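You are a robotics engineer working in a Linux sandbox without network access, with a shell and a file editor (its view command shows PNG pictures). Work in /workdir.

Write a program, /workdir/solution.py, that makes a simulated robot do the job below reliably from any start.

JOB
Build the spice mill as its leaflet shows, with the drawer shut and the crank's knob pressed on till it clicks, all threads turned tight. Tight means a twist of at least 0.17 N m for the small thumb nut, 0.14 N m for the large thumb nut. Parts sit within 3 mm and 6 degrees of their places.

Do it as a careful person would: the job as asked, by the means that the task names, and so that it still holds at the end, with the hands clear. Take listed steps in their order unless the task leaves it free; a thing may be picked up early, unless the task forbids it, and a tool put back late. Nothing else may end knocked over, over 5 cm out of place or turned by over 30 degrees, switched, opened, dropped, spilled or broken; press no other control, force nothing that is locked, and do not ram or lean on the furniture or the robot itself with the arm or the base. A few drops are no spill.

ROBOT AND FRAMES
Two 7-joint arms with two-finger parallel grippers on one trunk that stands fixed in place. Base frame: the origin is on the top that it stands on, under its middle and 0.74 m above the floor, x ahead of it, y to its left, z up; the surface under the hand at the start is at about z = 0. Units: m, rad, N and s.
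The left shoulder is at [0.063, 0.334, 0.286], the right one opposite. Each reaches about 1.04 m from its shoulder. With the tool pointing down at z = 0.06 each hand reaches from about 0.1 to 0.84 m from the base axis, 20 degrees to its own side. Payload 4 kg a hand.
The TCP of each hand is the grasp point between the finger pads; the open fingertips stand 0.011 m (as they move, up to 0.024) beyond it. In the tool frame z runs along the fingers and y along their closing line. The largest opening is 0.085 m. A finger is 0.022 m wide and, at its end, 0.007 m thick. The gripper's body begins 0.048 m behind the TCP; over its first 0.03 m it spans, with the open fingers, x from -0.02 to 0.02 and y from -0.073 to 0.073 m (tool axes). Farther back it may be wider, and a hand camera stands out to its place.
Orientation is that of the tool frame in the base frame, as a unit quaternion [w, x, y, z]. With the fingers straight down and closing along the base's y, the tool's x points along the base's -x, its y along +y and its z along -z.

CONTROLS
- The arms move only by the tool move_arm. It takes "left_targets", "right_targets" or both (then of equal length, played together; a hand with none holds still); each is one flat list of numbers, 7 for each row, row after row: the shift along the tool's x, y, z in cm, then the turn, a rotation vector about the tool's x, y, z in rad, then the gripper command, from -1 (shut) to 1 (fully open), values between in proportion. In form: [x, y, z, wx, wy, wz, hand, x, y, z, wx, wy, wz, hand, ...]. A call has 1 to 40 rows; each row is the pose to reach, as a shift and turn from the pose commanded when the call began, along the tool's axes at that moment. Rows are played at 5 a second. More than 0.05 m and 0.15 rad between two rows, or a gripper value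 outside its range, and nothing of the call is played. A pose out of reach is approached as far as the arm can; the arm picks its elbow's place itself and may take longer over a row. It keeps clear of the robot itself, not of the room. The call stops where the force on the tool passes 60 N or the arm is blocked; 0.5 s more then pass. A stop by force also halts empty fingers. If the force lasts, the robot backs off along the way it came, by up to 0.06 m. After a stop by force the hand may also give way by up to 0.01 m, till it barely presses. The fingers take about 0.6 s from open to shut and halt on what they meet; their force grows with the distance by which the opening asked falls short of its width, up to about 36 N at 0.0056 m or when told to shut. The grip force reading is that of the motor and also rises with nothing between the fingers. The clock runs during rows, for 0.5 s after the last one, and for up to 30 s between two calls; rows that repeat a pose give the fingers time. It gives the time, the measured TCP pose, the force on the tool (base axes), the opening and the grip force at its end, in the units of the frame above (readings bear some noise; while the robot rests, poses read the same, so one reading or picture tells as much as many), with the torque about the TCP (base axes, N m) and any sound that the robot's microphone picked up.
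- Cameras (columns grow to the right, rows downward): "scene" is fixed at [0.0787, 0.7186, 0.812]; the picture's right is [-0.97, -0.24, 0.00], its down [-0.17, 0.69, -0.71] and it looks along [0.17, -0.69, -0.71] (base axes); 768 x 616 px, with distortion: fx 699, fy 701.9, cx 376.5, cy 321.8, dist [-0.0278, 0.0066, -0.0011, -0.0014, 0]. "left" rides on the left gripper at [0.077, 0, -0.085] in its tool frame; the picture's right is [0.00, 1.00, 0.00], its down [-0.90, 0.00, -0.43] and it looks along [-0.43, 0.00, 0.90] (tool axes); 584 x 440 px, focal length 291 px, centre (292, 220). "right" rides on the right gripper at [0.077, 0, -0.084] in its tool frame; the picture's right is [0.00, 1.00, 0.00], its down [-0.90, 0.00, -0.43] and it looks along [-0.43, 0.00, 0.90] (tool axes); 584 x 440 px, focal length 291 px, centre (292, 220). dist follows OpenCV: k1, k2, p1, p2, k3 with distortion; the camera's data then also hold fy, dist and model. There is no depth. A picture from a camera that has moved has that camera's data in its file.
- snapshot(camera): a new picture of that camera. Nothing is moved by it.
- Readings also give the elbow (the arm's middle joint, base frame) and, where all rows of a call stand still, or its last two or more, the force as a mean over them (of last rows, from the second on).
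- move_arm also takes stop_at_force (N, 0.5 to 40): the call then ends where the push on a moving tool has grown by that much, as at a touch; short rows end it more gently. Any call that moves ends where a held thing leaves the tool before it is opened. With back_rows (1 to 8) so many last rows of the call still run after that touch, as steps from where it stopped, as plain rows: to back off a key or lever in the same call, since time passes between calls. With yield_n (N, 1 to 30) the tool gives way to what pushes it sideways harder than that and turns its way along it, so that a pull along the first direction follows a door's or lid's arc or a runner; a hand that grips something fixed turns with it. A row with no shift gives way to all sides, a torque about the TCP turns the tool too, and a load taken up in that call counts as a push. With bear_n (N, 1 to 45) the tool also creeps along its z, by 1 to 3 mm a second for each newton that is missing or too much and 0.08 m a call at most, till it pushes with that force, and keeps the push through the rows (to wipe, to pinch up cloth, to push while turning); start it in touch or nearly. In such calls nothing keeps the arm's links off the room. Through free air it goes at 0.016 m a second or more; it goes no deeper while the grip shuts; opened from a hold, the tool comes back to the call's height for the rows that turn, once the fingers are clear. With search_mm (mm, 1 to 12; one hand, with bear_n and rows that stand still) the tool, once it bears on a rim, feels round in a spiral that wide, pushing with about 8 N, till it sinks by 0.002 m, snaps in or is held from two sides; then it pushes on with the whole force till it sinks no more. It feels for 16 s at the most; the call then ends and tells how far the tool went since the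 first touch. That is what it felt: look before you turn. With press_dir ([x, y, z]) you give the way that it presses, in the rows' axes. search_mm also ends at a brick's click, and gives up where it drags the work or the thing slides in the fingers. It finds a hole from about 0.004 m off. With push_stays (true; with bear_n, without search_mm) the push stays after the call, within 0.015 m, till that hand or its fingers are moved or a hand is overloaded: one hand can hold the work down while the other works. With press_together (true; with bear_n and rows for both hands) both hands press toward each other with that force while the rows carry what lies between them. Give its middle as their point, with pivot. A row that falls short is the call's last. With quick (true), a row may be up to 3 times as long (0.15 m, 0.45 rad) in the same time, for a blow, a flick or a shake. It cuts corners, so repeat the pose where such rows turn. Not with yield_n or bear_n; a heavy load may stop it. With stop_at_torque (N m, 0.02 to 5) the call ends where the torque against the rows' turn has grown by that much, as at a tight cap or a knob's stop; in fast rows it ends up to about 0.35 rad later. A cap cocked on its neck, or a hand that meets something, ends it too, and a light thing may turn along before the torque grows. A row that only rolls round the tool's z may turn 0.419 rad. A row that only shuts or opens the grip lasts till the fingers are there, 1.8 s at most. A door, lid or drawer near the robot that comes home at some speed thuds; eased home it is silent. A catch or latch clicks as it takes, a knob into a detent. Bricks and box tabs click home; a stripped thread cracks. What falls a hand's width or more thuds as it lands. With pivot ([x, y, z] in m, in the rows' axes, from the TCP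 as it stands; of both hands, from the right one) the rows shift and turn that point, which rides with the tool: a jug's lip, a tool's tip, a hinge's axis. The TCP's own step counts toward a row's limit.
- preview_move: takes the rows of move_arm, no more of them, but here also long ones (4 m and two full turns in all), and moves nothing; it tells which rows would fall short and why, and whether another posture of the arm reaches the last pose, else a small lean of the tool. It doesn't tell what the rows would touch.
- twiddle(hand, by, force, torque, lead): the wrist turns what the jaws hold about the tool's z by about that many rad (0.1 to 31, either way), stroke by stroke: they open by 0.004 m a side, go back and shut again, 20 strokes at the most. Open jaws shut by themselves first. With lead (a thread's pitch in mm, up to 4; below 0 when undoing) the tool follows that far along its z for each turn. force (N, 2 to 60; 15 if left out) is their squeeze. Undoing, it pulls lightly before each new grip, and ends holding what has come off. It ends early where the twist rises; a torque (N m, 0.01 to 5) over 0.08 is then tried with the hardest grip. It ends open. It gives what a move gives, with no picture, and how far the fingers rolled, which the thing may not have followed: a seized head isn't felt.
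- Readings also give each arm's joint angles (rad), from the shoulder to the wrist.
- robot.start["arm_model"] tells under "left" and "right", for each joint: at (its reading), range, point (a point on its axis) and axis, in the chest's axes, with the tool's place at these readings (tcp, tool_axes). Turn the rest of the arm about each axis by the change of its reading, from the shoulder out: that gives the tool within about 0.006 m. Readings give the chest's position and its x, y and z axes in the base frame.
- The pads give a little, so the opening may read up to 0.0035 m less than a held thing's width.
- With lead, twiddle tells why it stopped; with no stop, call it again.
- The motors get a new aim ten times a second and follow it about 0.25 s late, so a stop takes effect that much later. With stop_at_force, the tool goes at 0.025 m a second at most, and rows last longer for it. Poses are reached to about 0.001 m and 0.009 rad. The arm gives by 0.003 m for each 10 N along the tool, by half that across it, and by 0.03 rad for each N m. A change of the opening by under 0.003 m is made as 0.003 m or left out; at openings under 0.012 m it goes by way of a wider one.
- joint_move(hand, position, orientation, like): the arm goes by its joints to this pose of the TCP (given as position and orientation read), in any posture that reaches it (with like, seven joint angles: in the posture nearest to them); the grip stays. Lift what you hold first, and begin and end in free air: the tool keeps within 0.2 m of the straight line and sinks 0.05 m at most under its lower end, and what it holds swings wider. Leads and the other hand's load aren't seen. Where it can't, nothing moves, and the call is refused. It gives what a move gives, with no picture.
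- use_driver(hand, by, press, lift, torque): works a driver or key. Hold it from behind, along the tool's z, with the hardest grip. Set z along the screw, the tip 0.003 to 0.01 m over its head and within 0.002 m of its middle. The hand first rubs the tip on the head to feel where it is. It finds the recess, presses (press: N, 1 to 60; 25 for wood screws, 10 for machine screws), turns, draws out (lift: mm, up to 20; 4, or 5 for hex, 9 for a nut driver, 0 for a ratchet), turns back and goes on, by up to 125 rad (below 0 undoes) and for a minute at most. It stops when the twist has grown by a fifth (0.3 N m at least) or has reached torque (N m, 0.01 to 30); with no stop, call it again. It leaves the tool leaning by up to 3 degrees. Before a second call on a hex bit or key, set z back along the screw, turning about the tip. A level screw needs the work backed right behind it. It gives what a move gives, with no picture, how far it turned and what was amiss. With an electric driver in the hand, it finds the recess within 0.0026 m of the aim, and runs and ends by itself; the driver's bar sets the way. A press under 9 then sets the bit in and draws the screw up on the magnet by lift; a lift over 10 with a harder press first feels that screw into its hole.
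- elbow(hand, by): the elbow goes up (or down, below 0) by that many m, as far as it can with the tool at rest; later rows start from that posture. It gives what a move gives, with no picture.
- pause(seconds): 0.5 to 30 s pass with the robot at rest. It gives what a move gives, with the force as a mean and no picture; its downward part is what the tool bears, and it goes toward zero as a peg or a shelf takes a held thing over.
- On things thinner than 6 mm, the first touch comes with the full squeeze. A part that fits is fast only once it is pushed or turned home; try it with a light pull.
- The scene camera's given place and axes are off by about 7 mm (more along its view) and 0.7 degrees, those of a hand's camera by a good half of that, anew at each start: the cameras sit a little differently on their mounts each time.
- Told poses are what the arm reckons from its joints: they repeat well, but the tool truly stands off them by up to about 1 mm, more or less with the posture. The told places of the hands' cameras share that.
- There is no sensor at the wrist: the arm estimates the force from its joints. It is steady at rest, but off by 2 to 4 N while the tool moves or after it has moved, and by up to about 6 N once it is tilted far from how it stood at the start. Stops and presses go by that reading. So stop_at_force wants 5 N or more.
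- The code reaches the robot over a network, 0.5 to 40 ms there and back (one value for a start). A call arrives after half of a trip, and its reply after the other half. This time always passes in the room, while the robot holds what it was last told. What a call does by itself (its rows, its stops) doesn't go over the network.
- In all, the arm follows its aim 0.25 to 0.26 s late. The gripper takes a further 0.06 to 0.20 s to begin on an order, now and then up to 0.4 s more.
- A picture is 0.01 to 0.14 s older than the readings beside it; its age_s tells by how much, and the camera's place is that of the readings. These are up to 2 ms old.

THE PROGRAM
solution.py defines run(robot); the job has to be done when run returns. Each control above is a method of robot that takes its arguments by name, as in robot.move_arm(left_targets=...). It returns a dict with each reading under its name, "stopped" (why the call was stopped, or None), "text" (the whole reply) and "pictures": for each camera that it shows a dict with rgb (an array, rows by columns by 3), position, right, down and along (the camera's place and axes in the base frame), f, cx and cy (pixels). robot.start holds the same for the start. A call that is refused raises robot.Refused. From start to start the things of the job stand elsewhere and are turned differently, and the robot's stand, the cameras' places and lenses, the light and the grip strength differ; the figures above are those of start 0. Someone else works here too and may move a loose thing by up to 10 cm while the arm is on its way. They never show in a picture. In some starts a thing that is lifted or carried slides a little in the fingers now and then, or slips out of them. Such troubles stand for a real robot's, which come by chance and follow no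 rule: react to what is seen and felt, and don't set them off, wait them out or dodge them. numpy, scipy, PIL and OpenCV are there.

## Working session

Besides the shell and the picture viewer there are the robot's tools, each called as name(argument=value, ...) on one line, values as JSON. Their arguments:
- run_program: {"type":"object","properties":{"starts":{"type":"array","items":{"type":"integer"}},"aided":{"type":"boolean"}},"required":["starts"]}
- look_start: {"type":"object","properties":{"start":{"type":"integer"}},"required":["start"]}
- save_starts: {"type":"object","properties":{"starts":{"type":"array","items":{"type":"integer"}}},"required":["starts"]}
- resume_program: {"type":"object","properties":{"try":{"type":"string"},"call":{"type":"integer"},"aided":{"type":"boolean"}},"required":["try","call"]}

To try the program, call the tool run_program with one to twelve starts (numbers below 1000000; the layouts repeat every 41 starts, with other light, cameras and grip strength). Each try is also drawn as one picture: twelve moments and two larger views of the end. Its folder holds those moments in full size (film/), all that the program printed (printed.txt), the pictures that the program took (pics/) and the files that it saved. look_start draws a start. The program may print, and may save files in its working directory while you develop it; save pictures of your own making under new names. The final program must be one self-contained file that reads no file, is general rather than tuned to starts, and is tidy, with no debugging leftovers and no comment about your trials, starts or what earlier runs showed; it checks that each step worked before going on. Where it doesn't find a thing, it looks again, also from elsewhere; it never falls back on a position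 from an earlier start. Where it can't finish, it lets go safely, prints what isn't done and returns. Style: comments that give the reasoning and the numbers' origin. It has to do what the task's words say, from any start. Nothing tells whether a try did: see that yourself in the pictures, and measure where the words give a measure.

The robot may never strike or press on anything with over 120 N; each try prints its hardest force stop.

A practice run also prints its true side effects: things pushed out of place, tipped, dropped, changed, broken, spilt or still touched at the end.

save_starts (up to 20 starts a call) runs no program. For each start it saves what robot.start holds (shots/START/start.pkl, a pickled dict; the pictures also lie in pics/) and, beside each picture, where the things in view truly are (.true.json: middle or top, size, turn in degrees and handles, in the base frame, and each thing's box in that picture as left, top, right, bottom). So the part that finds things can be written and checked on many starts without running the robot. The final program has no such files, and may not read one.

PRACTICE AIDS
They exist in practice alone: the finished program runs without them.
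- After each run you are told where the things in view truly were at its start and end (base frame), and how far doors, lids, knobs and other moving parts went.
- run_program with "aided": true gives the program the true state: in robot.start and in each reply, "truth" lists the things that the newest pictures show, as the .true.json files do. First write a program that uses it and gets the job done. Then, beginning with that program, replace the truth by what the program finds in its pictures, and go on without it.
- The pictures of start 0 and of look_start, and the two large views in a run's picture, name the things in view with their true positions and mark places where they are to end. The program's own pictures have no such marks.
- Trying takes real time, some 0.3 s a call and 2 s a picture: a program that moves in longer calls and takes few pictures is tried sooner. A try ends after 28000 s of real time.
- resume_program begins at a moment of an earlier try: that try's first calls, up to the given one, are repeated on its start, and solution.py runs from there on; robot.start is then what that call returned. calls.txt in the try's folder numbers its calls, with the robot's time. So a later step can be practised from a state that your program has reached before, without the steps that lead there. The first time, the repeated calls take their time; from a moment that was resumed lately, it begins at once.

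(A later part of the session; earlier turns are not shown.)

```bash
cd /workdir && cat src/10_geometry.py src/20_shapes.py
```

```text
import contextlib
import itertools
from functools import cached_property, lru_cache

import cv2
import numpy as np
from scipy.spatial import ConvexHull
from scipy.spatial.transform import Rotation

PI = np.pi
MM = 0.001
UP = np.array([0.0, 0.0, 1.0])


# ---------------------------------------------------------------- geometry

def vec(*values):
    return np.array(values, float)


def norm(v):
    return np.linalg.norm(v, axis=-1)


def wrap(angle, period=2 * PI):
    """The angle, brought into half a period either side of zero."""
    return (angle + period / 2) % period - period / 2


def spread(reach, step):
    """Evenly spaced values from -reach to reach, zero among them."""
    n = int(round(reach / step))
    return np.arange(-n, n + 1) * step


def headings(n):
    return np.arange(n) * 2 * PI / n


def heading(angle):
    return vec(np.cos(angle), np.sin(angle), 0)


def rot(rotation_vector):
    return cv2.Rodrigues(np.array(rotation_vector, float))[0]


def rot_vector(matrix):
    return Rotation.from_matrix(matrix).as_rotvec()


def rot_y(angle):
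    return rot([0, angle, 0])


def rot_z(angle):
    return rot([0, 0, angle])


class Pose:
    """A rigid placement. `a * b` chains two, `a(points)` maps points into the outer frame."""

    def __init__(self, p=(0, 0, 0), R=None):
        self.p = np.array(p, float)
        self.R = np.eye(3) if R is None else R

    def __mul__(self, other):
        return Pose(self(other.p), self.R @ other.R)

    def __call__(self, points):
        return np.asarray(points, float) @ self.R.T + self.p

    def inverse(self):
        return Pose(-self.R.T @ self.p, self.R.T)

    def shifted(self, by):
        return Pose(self.p + by, self.R)

    def raised(self, by):
        return self.shifted(by * UP)

    def at_height(self, z):
        return self.raised(z - self.p[2])

    def turned(self, rotation_vector, about=None):
        """Turned about an axis of the outer frame through `about` (default: its own origin)."""
        about = self.p if about is None else about
        turn = rot(rotation_vector)
        return Pose(about + turn @ (self.p - about), turn @ self.R)

    def nudged(self, six, about=None):
        """Shifted by the first three numbers and turned by the last three, in outer axes."""
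        return self.turned(six[3:6], about).shifted(six[:3])

    def toward(self, other, share):
        turn = rot(share * rot_vector(self.R.T @ other.R))
        return Pose(self.p + share * (other.p - self.p), self.R @ turn)

    def angle_to(self, other):
        return norm(rot_vector(self.R.T @ other.R))

    @property
    def yaw(self):
        """Heading of the frame, read from its y axis: that stays level under a lean."""
        return np.arctan2(-self.R[0, 1], self.R[1, 1])


def tool_pose(p, yaw, lean=0.0):
    """Fingers down, the camera looking toward `yaw`.

    `lean` tips the tool about its closing line; above zero the camera goes to the upper side.
    """
    return Pose(p, rot_z(yaw) @ rot_y(lean) @ np.diag([-1.0, 1.0, -1.0]))


def lean_of(tool):
    return np.arctan2(tool.R[2, 0], -tool.R[2, 2])


# ---------------------------------------------------------------- shapes
# The helpers below take millimetres and give metres. Sizes were measured on the parts with the
# hand camera and the jaws; a part's origin is the middle of its underside, on its axis.

def circle(radius, z, x=0, y=0, n=40):
    a = headings(n)
    return np.c_[x + radius * np.cos(a), y + radius * np.sin(a), np.full(n, z)] * MM


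def lathe(*profile, x=0, y=0):
    """Corners of a convex turned body, from (radius, height) pairs."""
    return np.vstack([circle(radius, z, x, y) for radius, z in profile])


def box(xs, ys, zs):
    return np.array(list(itertools.product(xs, ys, zs))) * MM


def bevelled_box(xs, ys, zs, bevel=1.3):
    inset = [(a + bevel, b - bevel) for a, b in (xs, ys, zs)]
    return np.vstack([box(xs, inset[1], inset[2]), box(inset[0], ys, inset[2]),
                      box(inset[0], inset[1], zs)])


def plate(stations, height):
    """Corners of a flat plate, from (x, half width) pairs."""
    return np.vstack([box([x], (-half, half), (0, height)) for x, half in stations])


def rectangle(xs, ys, z):
    return box(xs, ys, [z])[[0, 1, 3, 2]]


def square(half, z):
    return rectangle((-half, half), (-half, half), z)


class Solid:
    """A convex body with one finish."""

    def __init__(self, points, finish=''):
        self.points, self.finish = points, finish

    @cached_property
    def planes(self):
        return np.unique(ConvexHull(self.points).equations.round(6), axis=0)

    def hides(self, eye, points, skin):
        """Which points have this body, grown by `skin`, between them and the eye."""
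        normals = self.planes[:, :3]
        outside = normals @ eye + self.planes[:, 3] - skin
        rate = (points - eye) @ normals.T
        crossing = -outside / np.where(np.abs(rate) < 1e-12, 1e-12, rate)
        enters = np.where(rate < 0, crossing, 0).max(1)
        leaves = np.where(rate < 0, 1, crossing).min(1)
        return enters < np.minimum(leaves, 1)


class Shape:
    """Convex bodies, and the rims on them that show as edges although they are no silhouette."""

    def __init__(self, solids, rims=()):
        self.solids, self.rims = solids, list(rims)
        self.points = np.vstack([solid.points for solid in solids])
        self.middle = (self.points.min(0) + self.points.max(0)) / 2
        self.radius = norm(self.points - self.middle).max()
        self.height = self.points[:, 2].max()

    @cached_property
    def filling(self):
        """Its corners, and points some 6 mm apart all through it."""
        ends = zip(self.points.min(0), self.points.max(0))
        grid = np.array(list(itertools.product(*(np.linspace(a, b, int((b - a) / 0.006) + 2) for a, b in ends))))
        inside = [(grid @ s.planes[:, :3].T + s.planes[:, 3]).max(1) < MM for s in self.solids]
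        return np.vstack([self.points, grid[np.any(inside, axis=0)]])


class Hold:
    """A way to take a standing part, in its frame and in millimetres.

    width: between the jaws. floor: how low the fingertips may go. at: where the jaws' middle is.
    sides: the yaws at which the tool may stand (None: any). spare: the jaws' play on each side.
    cost: how much worse it is than the best. rough: it is only good for putting the part aside.
    """

    def __init__(self, width, floor, at=(0, 0, 0), sides=None, spare=6, cost=0.0, rough=False):
        self.width, self.floor, self.at, self.sides = width * MM, floor * MM, vec(*at) * MM, sides
        self.opening, self.cost, self.rough = min(width + 2 * spare, 85) * MM, cost + rough, rough
        self.least = max(0.4 * width, width - (15 if rough else 3.5)) * MM     # the gap with it held


class Kind(Shape):
    """A kind of part.

    turns: in how many yaws it is the same (0: in all). reversible: it has no upside.
    tilts: the angles at which it can rest, the one in which it is laid out first.
    waist: where along its axis to take it when it lies, and its width there (mm).
    """

    def __init__(self, name, solids, rims, holds, count=1, turns=0, reversible=False,
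                 tilts=(0,), waist=None):
        super().__init__(solids, rims)
        self.name, self.holds, self.count, self.turns = name, holds, count, turns
        self.reversible, self.tilts = reversible, tilts
        self.waist = waist and Hold(waist[1], 1.5, (0, 0, waist[0]), rough=bool(turns))

    def resting(self, tilt):
        """Its pose on a level top, with its middle over the origin."""
        R = rot_y(tilt)
        return Pose(-np.r_[(R @ self.middle)[:2], (self.points @ R[2]).min()], R)


def tube(name, finish, radius, bore, height, floor, count=1):
    return Kind(name, [Solid(lathe((radius, 0), (radius, height)), finish)],
                [circle(bore, height), circle(bore, 0)], [Hold(2 * radius, floor)], count,
                reversible=True, tilts=(0, PI / 2), waist=(0.7 * height, 2 * radius))


def thumb_nut(name, radius, boss, bore, count):
    return Kind(name, [Solid(lathe((radius, 4.2), (radius, 14)), 'brass'),
                       Solid(lathe((boss, 0), (boss, 4.2)), 'brass')],
                [circle(bore, 14), circle(bore, 0)], [Hold(2 * radius, 3.5)], count,
                tilts=(0, PI / 2, PI), waist=(9, 2 * radius))


LOWER_BURR = tube('lower burr', 'steel', 22.5, 4.4, 14, 1.5)
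BUSH = tube('copper bush', 'copper', 9, 4.4, 10, 1.5)
PILLAR = tube('pillar', 'steel', 9, 3.4, 36.5, 17, count=2)
RING = tube('burr ring', 'green', 29, 24, 36, 17)
WASHER = tube('washer', 'red', 11, 3.4, 8, 1.5, count=2)
COLLAR = tube('collar', 'steel', 13, 4.4, 8, 1.5)
SMALL_NUT = thumb_nut('small thumb nut', 11.7, 7.5, 3.3, 2)
LARGE_NUT = thumb_nut('large thumb nut', 16.7, 9.5, 4.3, 1)
# Fallen over, the upper burr rests on its disc and its square, 10 degrees past level.
UPPER_BURR = Kind(
    'upper burr',
    [Solid(lathe((22.5, 0), (22.5, 16)), 'steel'), Solid(lathe((10, 16), (10, 85)), 'steel'),
     Solid(box((-7, 7), (-7, 7), (85, 102)), 'steel')],
    [circle(4.4, 102), square(7, 102)],
    [Hold(14, 86.5, sides=headings(4)), Hold(20, 64, rough=True)],
    turns=4, tilts=(0, np.radians(100)), waist=(55, 20))
HOPPER = Kind(
    'hopper',
    [Solid(lathe((18, 8.3), (40, 39), (40, 45)), 'brass'),
     Solid(plate([(-90, 9), (-22, 27), (22, 27), (90, 9)], 8.3), 'black')],
    [circle(37, 45), circle(3.5, 8.3, x=78), circle(3.5, 8.3, x=-78)], [Hold(80, 28)], turns=2)
LID = Kind(
    'lid',
    [Solid(lathe((42, 5.5), (42, 10)), 'wood'), Solid(lathe((17, 10), (17, 22)), 'wood'),
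     Solid(lathe((35, 0), (35, 5.5)), 'wood')],
    [circle(10.8, 22)], [Hold(34, 11.5)])
CRANK = Kind(
    'crank',
    [Solid(plate([(-12.8, 7), (-5, 13.5), (3, 13.5), (89.7, 7.9), (94, 3.8)], 7.7), 'black'),
     Solid(lathe((13.5, 7.7), (13.5, 15.6)), 'black'),
     Solid(lathe((3.7, 7.7), (3.7, 26.5), (2.7, 27.5), x=85), 'steel')],
    [square(7.5, 15.6)], [Hold(27, 1.5, sides=headings(2)), Hold(27, 9.2, cost=0.8)], turns=1)
# The drawer's x runs from its knob to its back, so that in the mill it has the mill's yaw. It is
# held across its width, or by its front above the knob, which lets the tool lean sideways.
DRAWER = Kind(
    'drawer',
    [Solid(box((-24, 46), (-27.5, 27.5), (0, 34)), 'wood'),
     Solid(box((-30, -24), (-27.7, 27.7), (0, 38.5)), 'wood'),
     Solid(lathe((8, -46), (8, -37))[:, [2, 0, 1]] + 21 * MM * UP, 'brass')],
    [rectangle((-24, 42.4), (-23.9, 23.9), 34)],
    [Hold(55.4, 18, (-22, 0, 0), headings(2)),
     Hold(6, 30, (-27, 0, 0), headings(2) + PI / 2, spare=4, cost=0.5),
     Hold(3.6, 23, (44.2, 0, 0), headings(2) + PI / 2, spare=5, rough=True)]
    + [Hold(3.6, 23, (5, y, 0), headings(2), spare=5, rough=True) for y in (-25.7, 25.7)],
    turns=1)
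KNOB = Kind(
    'knob', [Solid(lathe((8.9, 0), (12.8, 12.6), (12.6, 28.6), (8.7, 34)), 'walnut')],
    [circle(3.8, 0)], [Hold(25.6, 14)], tilts=(PI / 2, 0, PI), waist=(20.5, 25.6))

# Large and distinct parts come first: they are found first and can't be taken for small ones.
KINDS = [HOPPER, DRAWER, LID, RING, CRANK, UPPER_BURR, LOWER_BURR, LARGE_NUT, KNOB, WASHER,
         SMALL_NUT, BUSH, PILLAR, COLLAR]

# The mill's frame lies on the table under the centre rod; its drawer opens toward -x.
STUD_Y, ROD_TOP, STUD_TOP, DECK = 78 * MM, 202.7 * MM, 129.6 * MM, 66 * MM
MILL = Shape(
    [Solid(bevelled_box((-43.8, 43.8), (-93.8, 93.8), (54.3, 66.3)), 'walnut'),
     Solid(bevelled_box((-49.7, 49.7), (-111.7, 111.7), (0, 12.5)), 'walnut'),
     Solid(box((-40, 40), (-90, 90), (12.5, 54.3)), 'walnut'),
     Solid(lathe((4, 66.3), (4, 201.5), (3, 202.7)))]
    + [Solid(lathe((3, 66.3), (3, 128.5), (2, 129.6), y=y)) for y in (-78, 78)])
# An A3 card that leans back by 30 degrees behind the mill; its frame is under its lower edge.
LEAFLET = Shape([Solid(np.vstack([box((0, 1), (-210, 210), [3]),
                                  box((149, 150), (-210, 210), [261])]), 'paper')])
# The edge of the kitchen counter's top, which runs along the table's right side.
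COUNTER_EDGE = Shape([Solid(box((-200, 250), (-1, 0), (130, 170)))])

# The light side faces of the wide open pads, in the tool frame: a mark for the hand camera.
PAD_SIDES = Shape([Solid(box((10.9, 11), ys, (-25.1, 9))) for ys in ((44.3, 49.4), (-49.4, -44.3))])
PAD_HALF = 11 * MM      # half a pad's width


def fingertip(gap):
    """How far the fingertips reach beyond the TCP: they swing on 57 mm links."""
    return 11 * MM + np.sqrt((57.15 * MM) ** 2 - (gap / 2 - 5 * MM) ** 2) - 43.6 * MM


def loft(near, far):
    """Points on a block with two rectangular ends, each (x range, y range, z), 6 mm apart."""
    a, b = (rectangle(*end)[:, None] for end in (near, far))
    rings = a + (b - a) * np.linspace(0, 1, int(norm(b - a).max() / 0.006) + 2)[:, None]
    share = np.linspace(0, 1, int(norm(a - np.roll(a, 1, 0)).max() / 0.006) + 2)[:, None]
    sides = rings[:, :, None] + (np.roll(rings, 1, 0) - rings)[:, :, None] * share
    ends = sides[0, [0, -1], :, None] * share + sides[2, [0, -1], ::-1, None] * (1 - share)
    return np.vstack([sides.reshape(-1, 3), ends.reshape(-1, 3)])


class Gripper:
    """The hand at one opening, in the tool frame."""

    def __init__(self, gap):
        y, tip = gap / 2 / MM, fingertip(gap) / MM
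        pad, wide = (-11, 11), (-19.5, 19.5)
        finger = [loft((pad, (y, y + 7), tip), (pad, (y, y + 7), tip - 38)),
                  loft((pad, (y + 7, y + 12.5), tip - 8), (pad, (y + 7, y + 12.5), tip - 40))]
        links = [loft((wide, (y + 1, y + 13), tip - 38), (wide, (7, 19), -65)),
                 loft(((-16, 16), (y + 10, y + 32), tip - 44), (wide, (30, 64 + y / 4), -62)),
                 loft((wide, (30, 64 + y / 4), -62), (wide, (30, 64 + y / 4), -85))]
        body = [loft(((-15, 15), (-25, 25), -48), ((-15, 15), (-40, 40), -102)),
                loft(((-56, -31), (-16, 16), -83), ((-56, -31), (-16, 16), -125)),    # cable box
                loft(((80, 95), (-15, 15), -83), ((64, 103), (-15, 15), -102)),       # camera
                loft(((64, 103), (-15, 15), -102), ((38, 78), (-15, 15), -127)),      # its stalk
                loft(((36, 86), (-46, 46), -144), ((36, 86), (-46, 46), -168))]       # vision bar
        body += [circle(radius, -102, n=32) for radius in (23, 31)]
        body += [circle(39, -h, n=32) for h in range(102, 260, 8)]
        body += [circle(55, -h, n=32) for h in range(260, 360, 12)]                   # wrist
        finger, links = ([p * (1, side, 1) for p in pieces for side in (1, -1)]
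                         for pieces in (finger, links))
        self.pieces = finger + links
        self.fingers, self.body = np.vstack(finger), np.vstack(links + body)
        self.points = np.vstack([self.fingers, self.body])


@lru_cache(maxsize=None)
def gripper_at(millimetres):
    return Gripper(millimetres * MM)


def gripper(gap):
    return gripper_at(round(gap / MM))
```

```bash
cd /workdir && cat src/30_vision.py
```

```text
# ---------------------------------------------------------------- pictures

class Camera:
    """How the hand camera truly sits: its told place, corrected by `fix` (shift, turn)."""

    TOLD = Pose(vec(78.0, 1.8, -84.6) * MM, rot_y(-0.4445) @ rot_z(PI / 2))

    def __init__(self):
        self.fix = np.zeros(6)
        self.slack = 15     # px by which the fingers may show off their place; less once calibrated
        self.table = None   # the bare table's tint in this light; colours are judged against it


def tint(rgb):
    """Log ratios red to green and green to blue, which shade hardly changes, and log brightness."""
    level = np.log(rgb + 6)
    return np.dstack([level[..., 0] - level[..., 1], level[..., 1] - level[..., 2], level.mean(2)])


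# Hue (degrees), its tolerance and the least saturation of each finish, in the plane of the two
# ratios with the table at zero. Measured on the parts; steel and black have no hue.
HUES = {'red': (12, 12, 0.6), 'walnut': (36, 16, 0.15), 'copper': (42, 13, 0.3),
        'wood': (57, 10, 0.25), 'brass': (78, 17, 0.45), 'green': (140, 40, 0.08)}


def disc(radius):
    return cv2.getStructuringElement(cv2.MORPH_ELLIPSE, (2 * radius + 1,) * 2)


def look_up(image, pixels):
    """Interpolated values of an image at an array of (column, row); zero outside it."""
    shape = pixels.shape[:-1] + image.shape[2:]
    if not pixels.size:
        return np.zeros(shape, image.dtype)
    grid = np.ascontiguousarray(pixels, 'f4').reshape(-1, pixels.shape[-2], 2)
    return cv2.remap(image, grid, None, cv2.INTER_LINEAR).reshape(shape)


class Outline:
    """Sample points on a shape's visible edges: in its frame, in the picture, and their normals."""

    def __init__(self, points, pixels, normals, finishes, share=1.0):
        self.points, self.pixels, self.normals = points, pixels, normals
        self.finishes, self.share = finishes, share

    def only(self, keep):
        return Outline(self.points[keep], self.pixels[keep], self.normals[keep],
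                       self.finishes[keep], keep.mean() if keep.size else 0.0)


class View:
    """One picture of the hand camera."""

    def __init__(self, picture, camera, gap):
        self.camera, self.gap = camera, gap
        self.f, self.centre = picture['f'], vec(picture['cx'], picture['cy']) - 0.5
        u, _, v = np.linalg.svd(np.array([picture[k] for k in ('right', 'down', 'along')]).T)
        self.told = Pose(picture['position'], u @ v)
        self.tool = self.told * Camera.TOLD.inverse()
        self.smooth = cv2.GaussianBlur(picture['rgb'].astype('f4'), (0, 0), 0.7)
        self.refresh()

    def refresh(self):
        """Take over the camera's present correction, and mask what the fingers cover."""
        self.eye = self.told * Pose().nudged(self.camera.fix)
        self.open = np.ones(self.smooth.shape[:2], np.uint8)
        self.open[:2] = self.open[-2:] = self.open[:, :2] = self.open[:, -2:] = 0
        fingers = [self.tool(piece) for piece in gripper(self.gap).pieces]
        self.open = self.without(fingers, self.camera.slack)

    def without(self, bodies, slack):
        """The open part of the picture, less these convex bodies and `slack` px round them."""
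        covered = np.zeros_like(self.open)
        for points in bodies:
            seen = (points - self.eye.p) @ self.eye.R
            if seen[:, 2].max() > 0.01:
                hull = cv2.convexHull(self.pixels(seen).round().astype('i4'))
                cv2.fillConvexPoly(covered, hull, 1)
        return self.open * (1 - cv2.dilate(covered, disc(slack)))

    def pixels(self, seen):
        return seen[..., :2] / np.maximum(seen[..., 2:], 0.01) * self.f + self.centre

    def project(self, points):
        return self.pixels((points - self.eye.p) @ self.eye.R)

    def faces(self, point, radius):
        """Whether any of a ball can be in the picture."""
        seen = (point - self.eye.p) @ self.eye.R
        return (np.abs(seen[:2]) < seen[2] * self.centre / self.f + 1.4 * radius).all()

    def edges(self, shape, pose, eye=None, most=500):
        """The edges that `shape` would show at `pose` if nothing else were in the way."""
        seen = (eye or self.eye).inverse() * pose
        loops = [solid.points[cv2.convexHull(self.pixels(seen(solid.points)).astype('f4'),
                                             returnPoints=False)[:, 0]]
                 for solid in shape.solids] + shape.rims
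        finishes = [solid.finish for solid in shape.solids] + [''] * len(shape.rims)
        finishes = np.repeat(finishes, [len(loop) for loop in loops])
        starts, ends = np.vstack(loops), np.vstack([np.roll(loop, -1, 0) for loop in loops])
        along = self.pixels(seen(ends)) - self.pixels(seen(starts))
        lengths = norm(along) + 1e-9
        total = np.cumsum(lengths)
        marks = np.arange(0, total[-1], max(2.0, total[-1] / most))
        i = np.searchsorted(total, marks)
        points = ends[i] + (starts[i] - ends[i]) * ((total[i] - marks) / lengths[i])[:, None]
        own = np.ones(len(i), bool)
        for solid in shape.solids:
            own &= ~solid.hides(seen.inverse().p, points, -0.25 * MM)
        outward = along[i][:, ::-1] * (1, -1) / lengths[i, None]
        return Outline(points, self.pixels(seen(points)), outward, finishes[i]).only(own)

    def outline(self, shape, pose, screens=(), eye=None, outer=False):
        """Those edges, less what the fingers or the things in `screens` hide.

        With `outer`, only the silhouette of the whole: it is the one edge that a wide search
        can't mix up with its neighbours.
        """
        eye = eye or self.eye
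        edges = self.edges(shape, pose, eye)
        keep = (look_up(self.open, edges.pixels) > 0) | (shape is PAD_SIDES)
        if outer:
            beside = np.c_[(edges.pixels + 2 * edges.normals - self.centre) / self.f, keep * 0 + 1]
            into = pose.inverse() * eye
            for solid in shape.solids:
                keep &= ~solid.hides(into.p, into(beside), 0)
        for other in screens:
            if in_line(eye.p, pose(shape.middle), shape.radius, other):
                into = other.pose.inverse()
                points = (into * pose)(edges.points)
                for solid in other.shape.solids:
                    keep[keep] = ~solid.hides(into(eye.p), points[keep], 0.8 * MM)
        return edges.only(keep)

    @cached_property
    def grain(self):
        """Edge directions as a doubled-angle field: length 1 on a clear edge, 0 on a plain face."""
        level = np.log(self.smooth + 30)
        dx, dy = (cv2.Sobel(level, -1, *order) / 8 for order in ((1, 0), (0, 1)))
        power = (dx * dx + dy * dy).sum(2)
        faint = max(6 * np.median(power), 0.03 ** 2)
        field = np.dstack([(dx * dx - dy * dy).sum(2), 2 * (dx * dy).sum(2)])
        return field / (power + faint)[..., None].astype('f4')

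    @cached_property
    def soft_grain(self):
        return cv2.GaussianBlur(self.grain, (0, 0), 1.5)

    @cached_property
    def colours(self):
        """For each finish, where the picture could show it; and where it shows bare table."""
        a, b, level = np.moveaxis(tint(self.smooth) - self.camera.table, -1, 0)
        hue, saturation = np.degrees(np.arctan2(b, a)), np.hypot(a, b)
        maps = {name: (np.abs(hue - middle) < tolerance) & (saturation > least)
                for name, (middle, tolerance, least) in HUES.items()}
        maps['steel'] = saturation < 0.2
        maps['black'] = (saturation < 0.2) & (level < -0.2)
        maps['paper'] = (saturation < 0.3) & (level > 0)
        # Bare table is grey and smooth over a large area; a steel face is grey and smooth too, but
        # its edge cuts it off from the rest.
        plain = (saturation < 0.2) & (level > -1.1) & (norm(self.soft_grain) < 0.3)
        plain = cv2.morphologyEx(plain.astype('u1'), cv2.MORPH_OPEN, disc(2))
        _, labels, sizes, _ = cv2.connectedComponentsWithStats(plain, connectivity=4)
        maps['table'] = (plain > 0) & (sizes[labels, cv2.CC_STAT_AREA] > 2500)
        return {name: where.astype('f4') for name, where in maps.items()}

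    def agreement(self, outline, pixels, mask, grain):
        """How well an outline, drawn at `pixels` (any number of times), fits edges and colours.

        Gives the fit, from 0 to 1, and the share of the outline that lies in `mask`.
        """
        nx, ny = outline.normals.T
        shown = look_up(mask, pixels).astype('f4')
        field = look_up(grain, pixels)
        aligned = (shown * field[..., 0]) @ (nx * nx - ny * ny) + (shown * field[..., 1]) @ (2 * nx * ny)
        inside = pixels - (2.5 * outline.normals).astype('f4')
        coloured = sum((shown * look_up(self.colours[finish], inside)) @ (outline.finishes == finish)
                       for finish in set(outline.finishes) - {''})
        edge = aligned / (shown.sum(-1) + 1)
        colour = (coloured + 1) / (shown @ (outline.finishes != '') + 2)
        return np.maximum(edge, 0) * np.minimum(0.3 + colour, 1), shown.mean(-1)

    def edge_offsets(self, outline, reach):
        """Along each normal, how far off the best edge within `reach` px is, and how strong."""
        steps = spread(reach + 1, 0.5)
        across = outline.pixels[:, None] + outline.normals[:, None] * steps[:, None]
        profile = look_up(self.smooth, across)
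        slope, steps = norm(profile[:, 2:] - profile[:, :-2]), steps[2:-2]
        before, here, after = slope[:, :-2], slope[:, 1:-1], slope[:, 2:]
        merit = here * (here >= before) * (here >= after) * np.exp(-0.5 * (steps / reach) ** 2)
        best = np.arange(len(merit)), merit.argmax(1)
        a, b, c = before[best], here[best], after[best]
        between = np.clip(0.25 * (a - c) / np.minimum(a - 2 * b + c, -1e-6), -0.5, 0.5)
        return steps[best[1]] + between, merit[best]


def in_line(eye, middle, radius, other):
    """Whether `other` can overlap a ball, as seen from the eye."""
    a, b = middle - eye, other.middle - eye
    return norm(a / norm(a) - b / norm(b)) < 1.1 * (radius / norm(a) + other.shape.radius / norm(b))


class Thing:
    """A shape somewhere in the base frame."""

    def __init__(self, shape, pose):
        self.shape, self.pose = shape, pose

    @property
    def middle(self):
        return self.pose(self.shape.middle)

    @property
    def bodies(self):
        return [self.pose(solid.points) for solid in self.shape.solids]


def adjust(sights, doubt, reaches):
    """Move models onto the edges in pictures (Gauss-Newton, with outliers weighted down).

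    A sight is (view, shape, screens, used, place); place(x) gives the camera's pose and the
    shape's, and depends on the numbers x[used]. `doubt` is how far each number may be from zero.
    `reaches` are the search widths, in px, of the rounds.
    """
    x = np.zeros(len(doubt))
    for reach in reaches:
        stiffness, pull = np.diag(1 / doubt ** 2), -x / doubt ** 2
        for view, shape, screens, used, place in sights:
            eye, pose = place(x)
            outline = view.outline(shape, pose, screens, eye, outer=reach > 3 or shape is MILL)
            if len(outline.points) < 8:
                continue
            offsets, strength = view.edge_offsets(outline, reach)
            slopes = []
            for k in used:
                eye, pose = place(x + 1e-5 * (np.arange(len(x)) == k))
                moved = view.pixels((eye.inverse() * pose)(outline.points)) - outline.pixels
                slopes.append((moved * outline.normals).sum(1) / 1e-5)
            # A slope of 12 grey levels a pixel counts as a full edge, good to 0.7 px.
            weight = (np.minimum(strength / 12, 1) / 0.7) ** 2 / (1 + (offsets / (0.3 * reach)) ** 2)
            slopes = np.array(slopes)
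            stiffness[np.ix_(used, used)] += (slopes * weight) @ slopes.T
            pull[used] += (slopes * weight) @ offsets
        x = x + np.linalg.solve(stiffness, pull)
    return x



def freedoms(shifts=(), turns=()):
    """Ways in which a fit may move a thing; the length of each is how far it is expected to."""
    return np.array([np.r_[way, 0, 0, 0] for way in shifts] + [np.r_[0, 0, 0, way] for way in turns])


ON_TABLE = freedoms([(5 * MM, 0, 0), (0, 5 * MM, 0)], [(0, 0, 0.15)])


def fit(shape, pose, views, screens, free=ON_TABLE, reaches=(4, 3, 2, 1.5)):
    """The pose near `pose` at which the shape lies best on the edges in these pictures."""
    middle = pose(shape.middle)

    def placer(view):
        return lambda x: (view.eye, pose.nudged(x @ free, middle))

    sights = [(view, shape, screens, range(len(free)), placer(view))
              for view in views if view.faces(middle, shape.radius)]
    return pose.nudged(adjust(sights, np.ones(len(free)), reaches) @ free, middle)


def match(shape, pose, views, screens):
    """How well the pictures show the shape at `pose` (0 to 1), and how many times over they should."""
    total, shown = 0.0, 0.0
    for view in views:
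        if view.faces(pose(shape.middle), shape.radius):
            outline = view.outline(shape, pose, screens)
            if len(outline.points) >= 8:
                quality, _ = view.agreement(outline, outline.pixels, view.open, view.grain)
                total, shown = total + quality * outline.share, shown + outline.share
    return total / (shown + 0.05), shown


def scan(shape, pose, shifts, views, masks):
    """A quick, soft `match` of the shape at many small shifts from `pose`."""
    total, shown = np.zeros(len(shifts)), np.zeros(len(shifts))
    for view, mask in zip(views, masks):
        if view.faces(pose(shape.middle), shape.radius + norm(shifts).max()):
            edges = view.edges(shape, pose, most=100)
            seen = ((view.eye.inverse() * pose)(edges.points).T.astype('f4')[:, None]
                    + (shifts @ view.eye.R).T.astype('f4')[:, :, None])
            pixels = np.dstack([seen[k] / np.maximum(seen[2], 0.01) * view.f + float(view.centre[k])
                                for k in (0, 1)])
            quality, share = view.agreement(edges, pixels, mask, view.soft_grain)
            total, shown = total + quality * share, shown + share
    return total / (shown + 0.4)


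def level_shifts(reach, step):
    return np.array([(x, y, 0) for x in spread(reach, step) for y in spread(reach, step)])


SPOT = 20 * MM      # each of the `spots` stands for the places this far round it


def spots(finish, height, size, zone, views, masks, most):
    """Places in `zone` (x range, y range) that show a patch of this finish, at this height."""
    step = 4 * MM
    cells = np.stack(np.meshgrid(*(np.arange(*ends, step) for ends in zone), [height]), -1)[:, :, 0]
    total, shown = np.zeros(cells.shape[:2]), np.zeros(cells.shape[:2])
    for view, mask in zip(views, masks):
        pixels = view.project(cells)
        total += look_up(view.colours[finish] * (1 - view.colours['table']) * mask, pixels)
        shown += look_up(mask, pixels)
    # What stands out from its surroundings counts: a wide area of the same colour is no part.
    near, far = (cv2.GaussianBlur(total / (shown + 0.2), (0, 0), width / step)
                 for width in (0.6 * size, size + 12 * MM))
    evidence, found = near - far, []
    while len(found) < most and evidence.max() > 0.05:
        found.append(cells[np.unravel_index(evidence.argmax(), evidence.shape)])
        evidence[np.abs(cells - found[-1]).max(-1) < SPOT] = 0
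    return [spot * (1, 1, 0) for spot in found]


def best_fits(shape, starts, shifts, views, masks, screens, most=5, reaches=(5, 3, 2, 1.5)):
    """Scan round each group of poses, fit the best few closely: (quality, pose), best first."""
    leads = []
    for group in starts:
        scores = np.array([scan(shape, pose, shifts, views, masks) for pose in group])
        for _ in range(min(2, len(group))):     # a part may pass for itself turned end for end
            i, j = np.unravel_index(scores.argmax(), scores.shape)
            leads.append((scores[i, j], group[i].shifted(shifts[j])))
            scores[[group[i].angle_to(pose) < 1.2 for pose in group]] = -1
    fits = []
    for score, pose in sorted(leads, key=lambda lead: -lead[0]):
        if len(fits) < most and score > 0.04 and not any(
                norm(pose.p - other.p) < 5 * MM and pose.angle_to(other) < 0.3 for _, other in fits):
            pose = fit(shape, pose, views, screens, reaches=reaches)
            quality, shown = match(shape, pose, views, screens)
            fits.append((quality * min(1, shown / 0.6), pose))
    return sorted(fits, key=lambda found: -found[0])
```

```bash
cd /workdir && cat src/40_scene.py src/45_seats.py
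```

```text
# ---------------------------------------------------------------- the scene

class Trouble(Exception):
    """Something that keeps the job from going on."""


class Part(Thing):
    """A part of the mill. It is LOOSE on some top, LOST from sight, HELD or MOUNTED."""

    LOOSE, LOST, HELD, MOUNTED = range(4)

    def __init__(self, kind, pose, state=LOOSE):
        super().__init__(kind, pose)
        self.kind, self.state = kind, state
        self.fell = False       # it may then lie on its side, or on the mill
        self.failed = []        # the tool's poses at grasps that went wrong
        self.not_at = []        # places where a closer look didn't bear it out


SEEN = 0.4      # a `match` from here on means that the thing is there; wrong ones stay near 0.3


class Scene:
    """What is known about the table: the mill, the room round it and the parts."""

    def __init__(self):
        self.camera = Camera()
        self.mill = self.leaflet = self.counter = None
        self.parts = [Part(kind, None, Part.LOST) for kind in KINDS for _ in range(kind.count)]
        self.strays = []        # corners of things on the table that aren't the mill's

    def things(self, *but):
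        present = [p for p in self.parts if p.state in (Part.LOOSE, Part.MOUNTED)]
        return [t for t in [self.mill, self.leaflet] + present if t and t not in but]

    def loose(self, *but):
        return [p for p in self.parts if p.state == Part.LOOSE and p not in but]

    def masks(self, views, *but):
        """In each picture, where no known thing is."""
        bodies = [body for thing in self.things(*but) for body in thing.bodies]
        return [view.without(bodies, 1) for view in views]

    def zone(self, left):
        """The table (x range, y range), up to `left` beyond the mill on that side."""
        return (0, self.wall), (self.counter + 0.015, self.mill.pose.p[1] + left)

    @property
    def wall(self):
        """The leaflet's top nearly touches the wall."""
        return self.leaflet.bodies[0][:, 0].max()

    def find_mill(self, view):
        """Look for the mill in one picture, before the camera is calibrated."""
        ahead = view.project(level_shifts(0.2, 0.01) + (0.3, -0.15, 0))
        ahead = ahead[look_up(view.open, ahead) > 0]
        if len(ahead) < 200:
            return False
        self.camera.table = np.median(look_up(tint(view.smooth), ahead), axis=0)
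        places = spots('walnut', DECK, 0.05, ((0.15, 0.6), (-0.8, 0.4)), [view], [view.open], most=3)
        starts = [[Pose(place, rot_z(yaw)) for yaw in spread(0.24, 0.04)] for place in places]
        fits = best_fits(MILL, starts, level_shifts(0.045, 0.003), [view], [view.open], [])
        if fits and fits[0][0] > SEEN:
            self.mill = Thing(MILL, fits[0][1])
        return self.mill is not None

    def calibrate(self, views):
        """Find how the camera truly sits, and the mill's exact place, from pictures all round.

        The mount is off by some 5 mm and half a degree. The pads, being near, give away its
        shift; with that known, the mill seen from opposite sides gives its tilt.
        """
        shifts = np.array(list(itertools.product(spread(8, 1), spread(8, 1), spread(16, 1)))) * MM
        scores = sum(scan(PAD_SIDES, view.tool, shifts @ view.told.R.T, [view],
                          [np.ones_like(view.open)]) for view in views[-4:])
        self.camera.fix[:3] -= shifts[scores.argmax()]
        for view in views:
            view.refresh()
        starts = [[self.mill.pose.turned(yaw * UP) for yaw in spread(0.03, 0.01)]]
        fits = best_fits(MILL, starts, level_shifts(0.02, 0.001), views,
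                         [view.open for view in views], [])
        if not fits:
            return False

        def eye(view, x):
            return view.told * Pose().nudged(self.camera.fix + x[:6])

        def mill(x):
            return fits[0][1].nudged([x[6], x[7], 0, 0, 0, x[8]])

        def pad_sight(view):
            return view, PAD_SIDES, [], np.r_[0:6, 9:12], lambda x: (
                eye(view, x), view.tool * Pose(x[9:12]))

        def mill_sight(view, k):    # with a small shift of its own, for the arm's reckoning
            return view, MILL, [], np.r_[0:9, k:k + 3], lambda x: (
                eye(view, x).shifted(x[k:k + 3]), mill(x))

        sights = [pad_sight(view) for view in views[-4:]]
        sights += [mill_sight(view, 12 + 3 * i) for i, view in enumerate(views)]
        doubt = np.r_[[2 * MM] * 3, [0.007] * 3, 3 * MM, 3 * MM, 0.02, [0.1 * MM] * 3,
                      [0.3 * MM] * 3 * len(views)]
        x = adjust(sights, doubt, (6, 5, 4, 4, 3, 3, 2, 2, 1.5, 1.5))
        self.mill.pose, self.camera.fix, self.camera.slack = mill(x), self.camera.fix + x[:6], 2
        for view in views:
            view.refresh()
        return match(MILL, self.mill.pose, views, [])[0] > SEEN

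    def find_room(self, views):
        """Find the leaflet behind the mill and the counter to its right."""
        mill, masks = self.mill.pose, self.masks(views)
        starts = [[mill * Pose((0.18, y, 0), rot_z(yaw)) for yaw in spread(0.24, 0.015)]
                  for y in spread(0.14, 0.14)]
        leaflets = best_fits(LEAFLET, starts, level_shifts(0.072, 0.004), views, masks, [self.mill])
        starts = [[mill * Pose((0, -0.42, 0), rot_z(yaw)) for yaw in spread(0.24, 0.015)]]
        across = spread(0.2, 0.002)[:, None] * mill.R[:, 1]
        counters = best_fits(COUNTER_EDGE, starts, across, views, masks, [self.mill])
        if not (leaflets and counters and min(leaflets[0][0], counters[0][0]) > 0.25):
            return False
        self.leaflet = Thing(LEAFLET, leaflets[0][1])
        self.counter = counters[0][1](COUNTER_EDGE.points)[:, 1].max()
        return True

    def search(self, part, views, zone, floor=0.0):
        """The best place for a part in these pictures, on a top at `floor`: (quality, pose)."""
        kind, fits = part.kind, []
        others = self.things(part)
        masks = self.masks(views, part, *([self.mill] if floor else []))
        for tilt in kind.tilts if part.fell else kind.tilts[:1]:
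            rest = kind.resting(tilt).raised(floor)
            main = rest(kind.solids[0].points)
            size = min(np.ptp(main[:, 0]), np.ptp(main[:, 1])) / 2
            # Yaws are tried so closely that the outline's ends move by 6 mm from one to the next.
            turns = kind.turns if abs(np.sin(tilt)) < 0.5 else 1
            steps = int(np.ceil(2 * PI * norm(rest(kind.points)[:, :2]).max() / 0.006))
            yaws = headings(steps // turns) / turns if turns else [0]
            offset = main.mean(0) * (1, 1, 0)
            places = spots(kind.solids[0].finish, np.percentile(main[:, 2], 70), size, zone, views,
                           masks, most=30 if len(yaws) > 10 else 120)
            starts = [[Pose(place - rot_z(yaw) @ offset, rot_z(yaw)) * rest for yaw in yaws]
                      for place in places]
            fits += best_fits(kind, starts, level_shifts(SPOT, 0.0025), views, masks, others, most=8)
        fits = [(quality, pose) for quality, pose in fits
                if not any(overlap(Thing(kind, pose), other) for other in others if other is not self.leaflet)
                and not any(norm(pose(kind.middle) - place) < 8 * MM for place in part.not_at)]
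        return max(fits, key=lambda found: found[0], default=(0, None))

    def refit(self, part, views):
        """The part's exact pose, if it is within a few millimetres of its last: (quality, pose)."""
        fits = best_fits(part.kind, [[part.pose]], level_shifts(8 * MM, MM), views, self.masks(views, part),
                         self.things(part), reaches=(4, 3, 2, 1.5))
        return fits[0] if fits else (0, None)

    def along_seat(self, part, seat, views):
        """The best place for a part on the way to its seat, on the rod or stud: (quality, pose)."""
        kind, way, home = part.kind, seat.way(self), seat.pose(self)
        shifts = -way * np.arange(-2 * MM, seat.catches.max() + 2 * MM, MM)[:, None]
        others = self.things(part)
        masks = [view.open for view in views]
        poses = [home.turned(yaw * UP) for yaw in (spread(0.1, 0.025) if kind.turns else [0])]
        scores = np.array([scan(kind, pose, shifts, views, masks) for pose in poses])
        free = freedoms([3 * MM * way] + [0.5 * MM * axis for axis in np.eye(3)], [0.04 * UP])
        fits = []
        for j in {scores.max(0).argmax(), 2}:      # the likeliest place, and the seat itself
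            pose = fit(kind, poses[scores[:, j].argmax()].shifted(shifts[j]), views, others, free, (3, 2, 1.5))
            quality, shown = match(kind, pose, views, others)
            fits.append((quality * min(1, shown / 0.3), pose))
        return max(fits, key=lambda found: found[0])

    def locate(self, part, seat, views, zone):
        """Look for a part in these pictures; says whether it was found."""
        found = [self.search(part, views, zone)]
        if part.fell:
            mounted = [p for p in self.parts if p.state == Part.MOUNTED]
            floors = [DECK] + [p.pose(p.kind.solids[i].points)[:, 2].max()
                               for p in mounted for kind, i in ((HOPPER, 1), (LID, 0)) if p.kind is kind]
            x, y, _ = self.mill.pose.p
            found += [self.search(part, views, ((x - 0.045, x + 0.045), (y - 0.095, y + 0.095)), floor)
                      for floor in floors]
            found += [self.along_seat(part, seat, views)] if seat and seat.kind is part.kind else []
        quality, pose = max(found, key=lambda found: found[0])
        if quality > SEEN:
            part.pose, part.state = pose, Part.LOOSE
        return quality > SEEN

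    def review(self, view, *but):
        """Strike off loose parts whose place is in plain sight and empty: they have been moved."""
        for part in self.loose(*but):
            if view.faces(part.middle, 0) and norm(part.middle - view.eye.p) < 0.5:
                outline = view.outline(part.kind, part.pose, self.things(part))
                if outline.share > 0.9 and look_up(view.colours['table'], outline.pixels).mean() > 0.8:
                    part.state = Part.LOST

    def find_strays(self, views):
        """Mark where no picture shows bare table although no known thing is there."""
        step, margin = 4 * MM, 10
        cells = np.stack(np.meshgrid(*(np.arange(*ends, step) for ends in self.zone(0.6)), [0]), -1)[:, :, 0]
        shown, bare = np.zeros((2, *cells.shape[:2]), bool)
        for view, mask in zip(views, self.masks(views)):
            pixels = view.project(cells)
            here = look_up(cv2.erode(mask, disc(margin)), pixels) > 0
            shown, bare = shown | here, bare | (look_up(view.colours['table'], pixels) > 0.5)
        covered = cv2.morphologyEx((shown & ~bare).astype('u1'), cv2.MORPH_OPEN, disc(2))
        count, labels = cv2.connectedComponents(covered)
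        self.strays = [cells[labels == i] + 35 * MM * UP for i in range(1, count)]


def overlap(a, b):
    """Whether two things would take up the same room, by more than 1.5 mm."""
    for one, other in ((a, b), (b, a)):
        probes = np.vstack([body.mean(0) + share * (body - body.mean(0))
                            for body in one.bodies for share in (0, 0.5, 0.9)])
        probes = other.pose.inverse()(probes)
        for solid in other.shape.solids:
            if (probes @ solid.planes[:, :3].T + solid.planes[:, 3]).max(1).min() < -1.5 * MM:
                return True
    return False


# ---------------------------------------------------------------- the leaflet

class Seat:
    """A part's place, in the mill's frame and in millimetres.

    catches: the heights at which the part, on its way down, meets a tip or a shoulder.
    play: how far its yaw may be off and still go on (rad).
    """

    short = 0.0         # how far short of the seat the part is let go or comes to rest
    slack = 3 * MM      # how far short of it a picture may then show it

    def __init__(self, kind, y, z, catches, x=0, yaw=0.0, play=0.0):
        self.kind, self.local, self.play = kind, Pose(vec(x, y, z) * MM, rot_z(yaw)), play
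        self.catches = (vec(*catches) - z) * MM     # as distances from the seat

    def pose(self, scene):
        return scene.mill.pose * self.local

    def way(self, scene):
        """The direction in which the part goes on."""
        return -UP

    def goals(self, scene):
        """The poses to which the hand may bring the part down."""
        return [self.pose(scene).turned(yaw * UP) for yaw in headings(self.kind.turns or 24)]

    def stages(self, goal):
        """The poses of the part at which the hand needs room."""
        return [goal]

    def allows(self, grasp, tool):
        return not grasp.hold.rough


class DrawerSeat(Seat):
    """The drawer comes down in front of the mill, is fed in, let go and pushed shut."""

    AHEAD, LIFT = 94 * MM, 3.5 * MM     # the opening is 7.8 mm higher than the drawer
    short, slack = 38 * MM, 50 * MM

    def __init__(self):
        super().__init__(DRAWER, 0, 12.5, (), x=-10)
        self.catches = vec(86, 76) * MM                 # the edge of the mill's foot, and its front

    def way(self, scene):
        return scene.mill.pose.R[:, 0]

    def goals(self, scene):
        return [self.pose(scene) * Pose((-self.AHEAD, 0, self.LIFT))]

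    def stages(self, goal):
        return [goal, goal * Pose((self.AHEAD - self.short, 0, 0))]


class NutSeat(Seat):
    """A thumb nut comes to rest on the thread's start and is screwed down from there."""

    FIRST_TURN = 4.8    # rad, made in one grip: enough for the thread to take

    def __init__(self, kind, y, z, tip, rests_at, pitch, torque):
        super().__init__(kind, y, z, [tip])
        self.short, self.pitch, self.torque = (rests_at - z) * MM, pitch, torque

    def allows(self, grasp, tool):
        """The wrist turns the nut, so it must stand upright and have that turn in hand."""
        joints = posture(tool)
        return not grasp.hold.rough and abs(lean_of(tool)) < 0.03 and joints is not None and joints[6] > self.FIRST_TURN - 2.9


class KnobSeat(Seat):
    """The knob goes on the crank's pin, wherever the play of its square has left the crank."""

    short, slack = 4 * MM, 8 * MM       # it slides on freely up to its catch

    def __init__(self):
        super().__init__(KNOB, 0, 7.7, [27.5], x=85)

    def pose(self, scene):
        return next(p.pose for p in scene.parts if p.kind is CRANK) * self.local


# The leaflet's steps in their order. The nuts get some 30 % more twist than is asked for.
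SEATS = [
    DrawerSeat(),
    Seat(LOWER_BURR, 0, 66.3, [202.7, 190]),
    Seat(BUSH, 0, 80.3, [202.7, 190]),
    Seat(UPPER_BURR, 0, 81, [202.7, 190, 104.7]),
    Seat(PILLAR, -78, 66.3, [129.6]),
    Seat(PILLAR, 78, 66.3, [129.6]),
    Seat(RING, 0, 66.3, [202.7, 97, 80.3]),
    Seat(HOPPER, 0, 102.5, [202.7, 183, 166, 129.6], yaw=PI / 2, play=0.014),
    Seat(WASHER, -78, 110.6, [129.6]),
    Seat(WASHER, 78, 110.6, [129.6]),
    NutSeat(SMALL_NUT, -78, 118.5, tip=129.6, rests_at=124.5, pitch=1.0, torque=0.22),
    NutSeat(SMALL_NUT, 78, 118.5, tip=129.6, rests_at=124.5, pitch=1.0, torque=0.22),
    Seat(LID, 0, 142, [202.7, 183, 166, 147.5]),
    Seat(CRANK, 0, 166, [202.7, 183], yaw=-PI / 2, play=0.045),
    Seat(COLLAR, 0, 183, [202.7, 190]),
    NutSeat(LARGE_NUT, 0, 191.5, tip=202.7, rests_at=199.6, pitch=1.25, torque=0.19),
    KnobSeat()]
```

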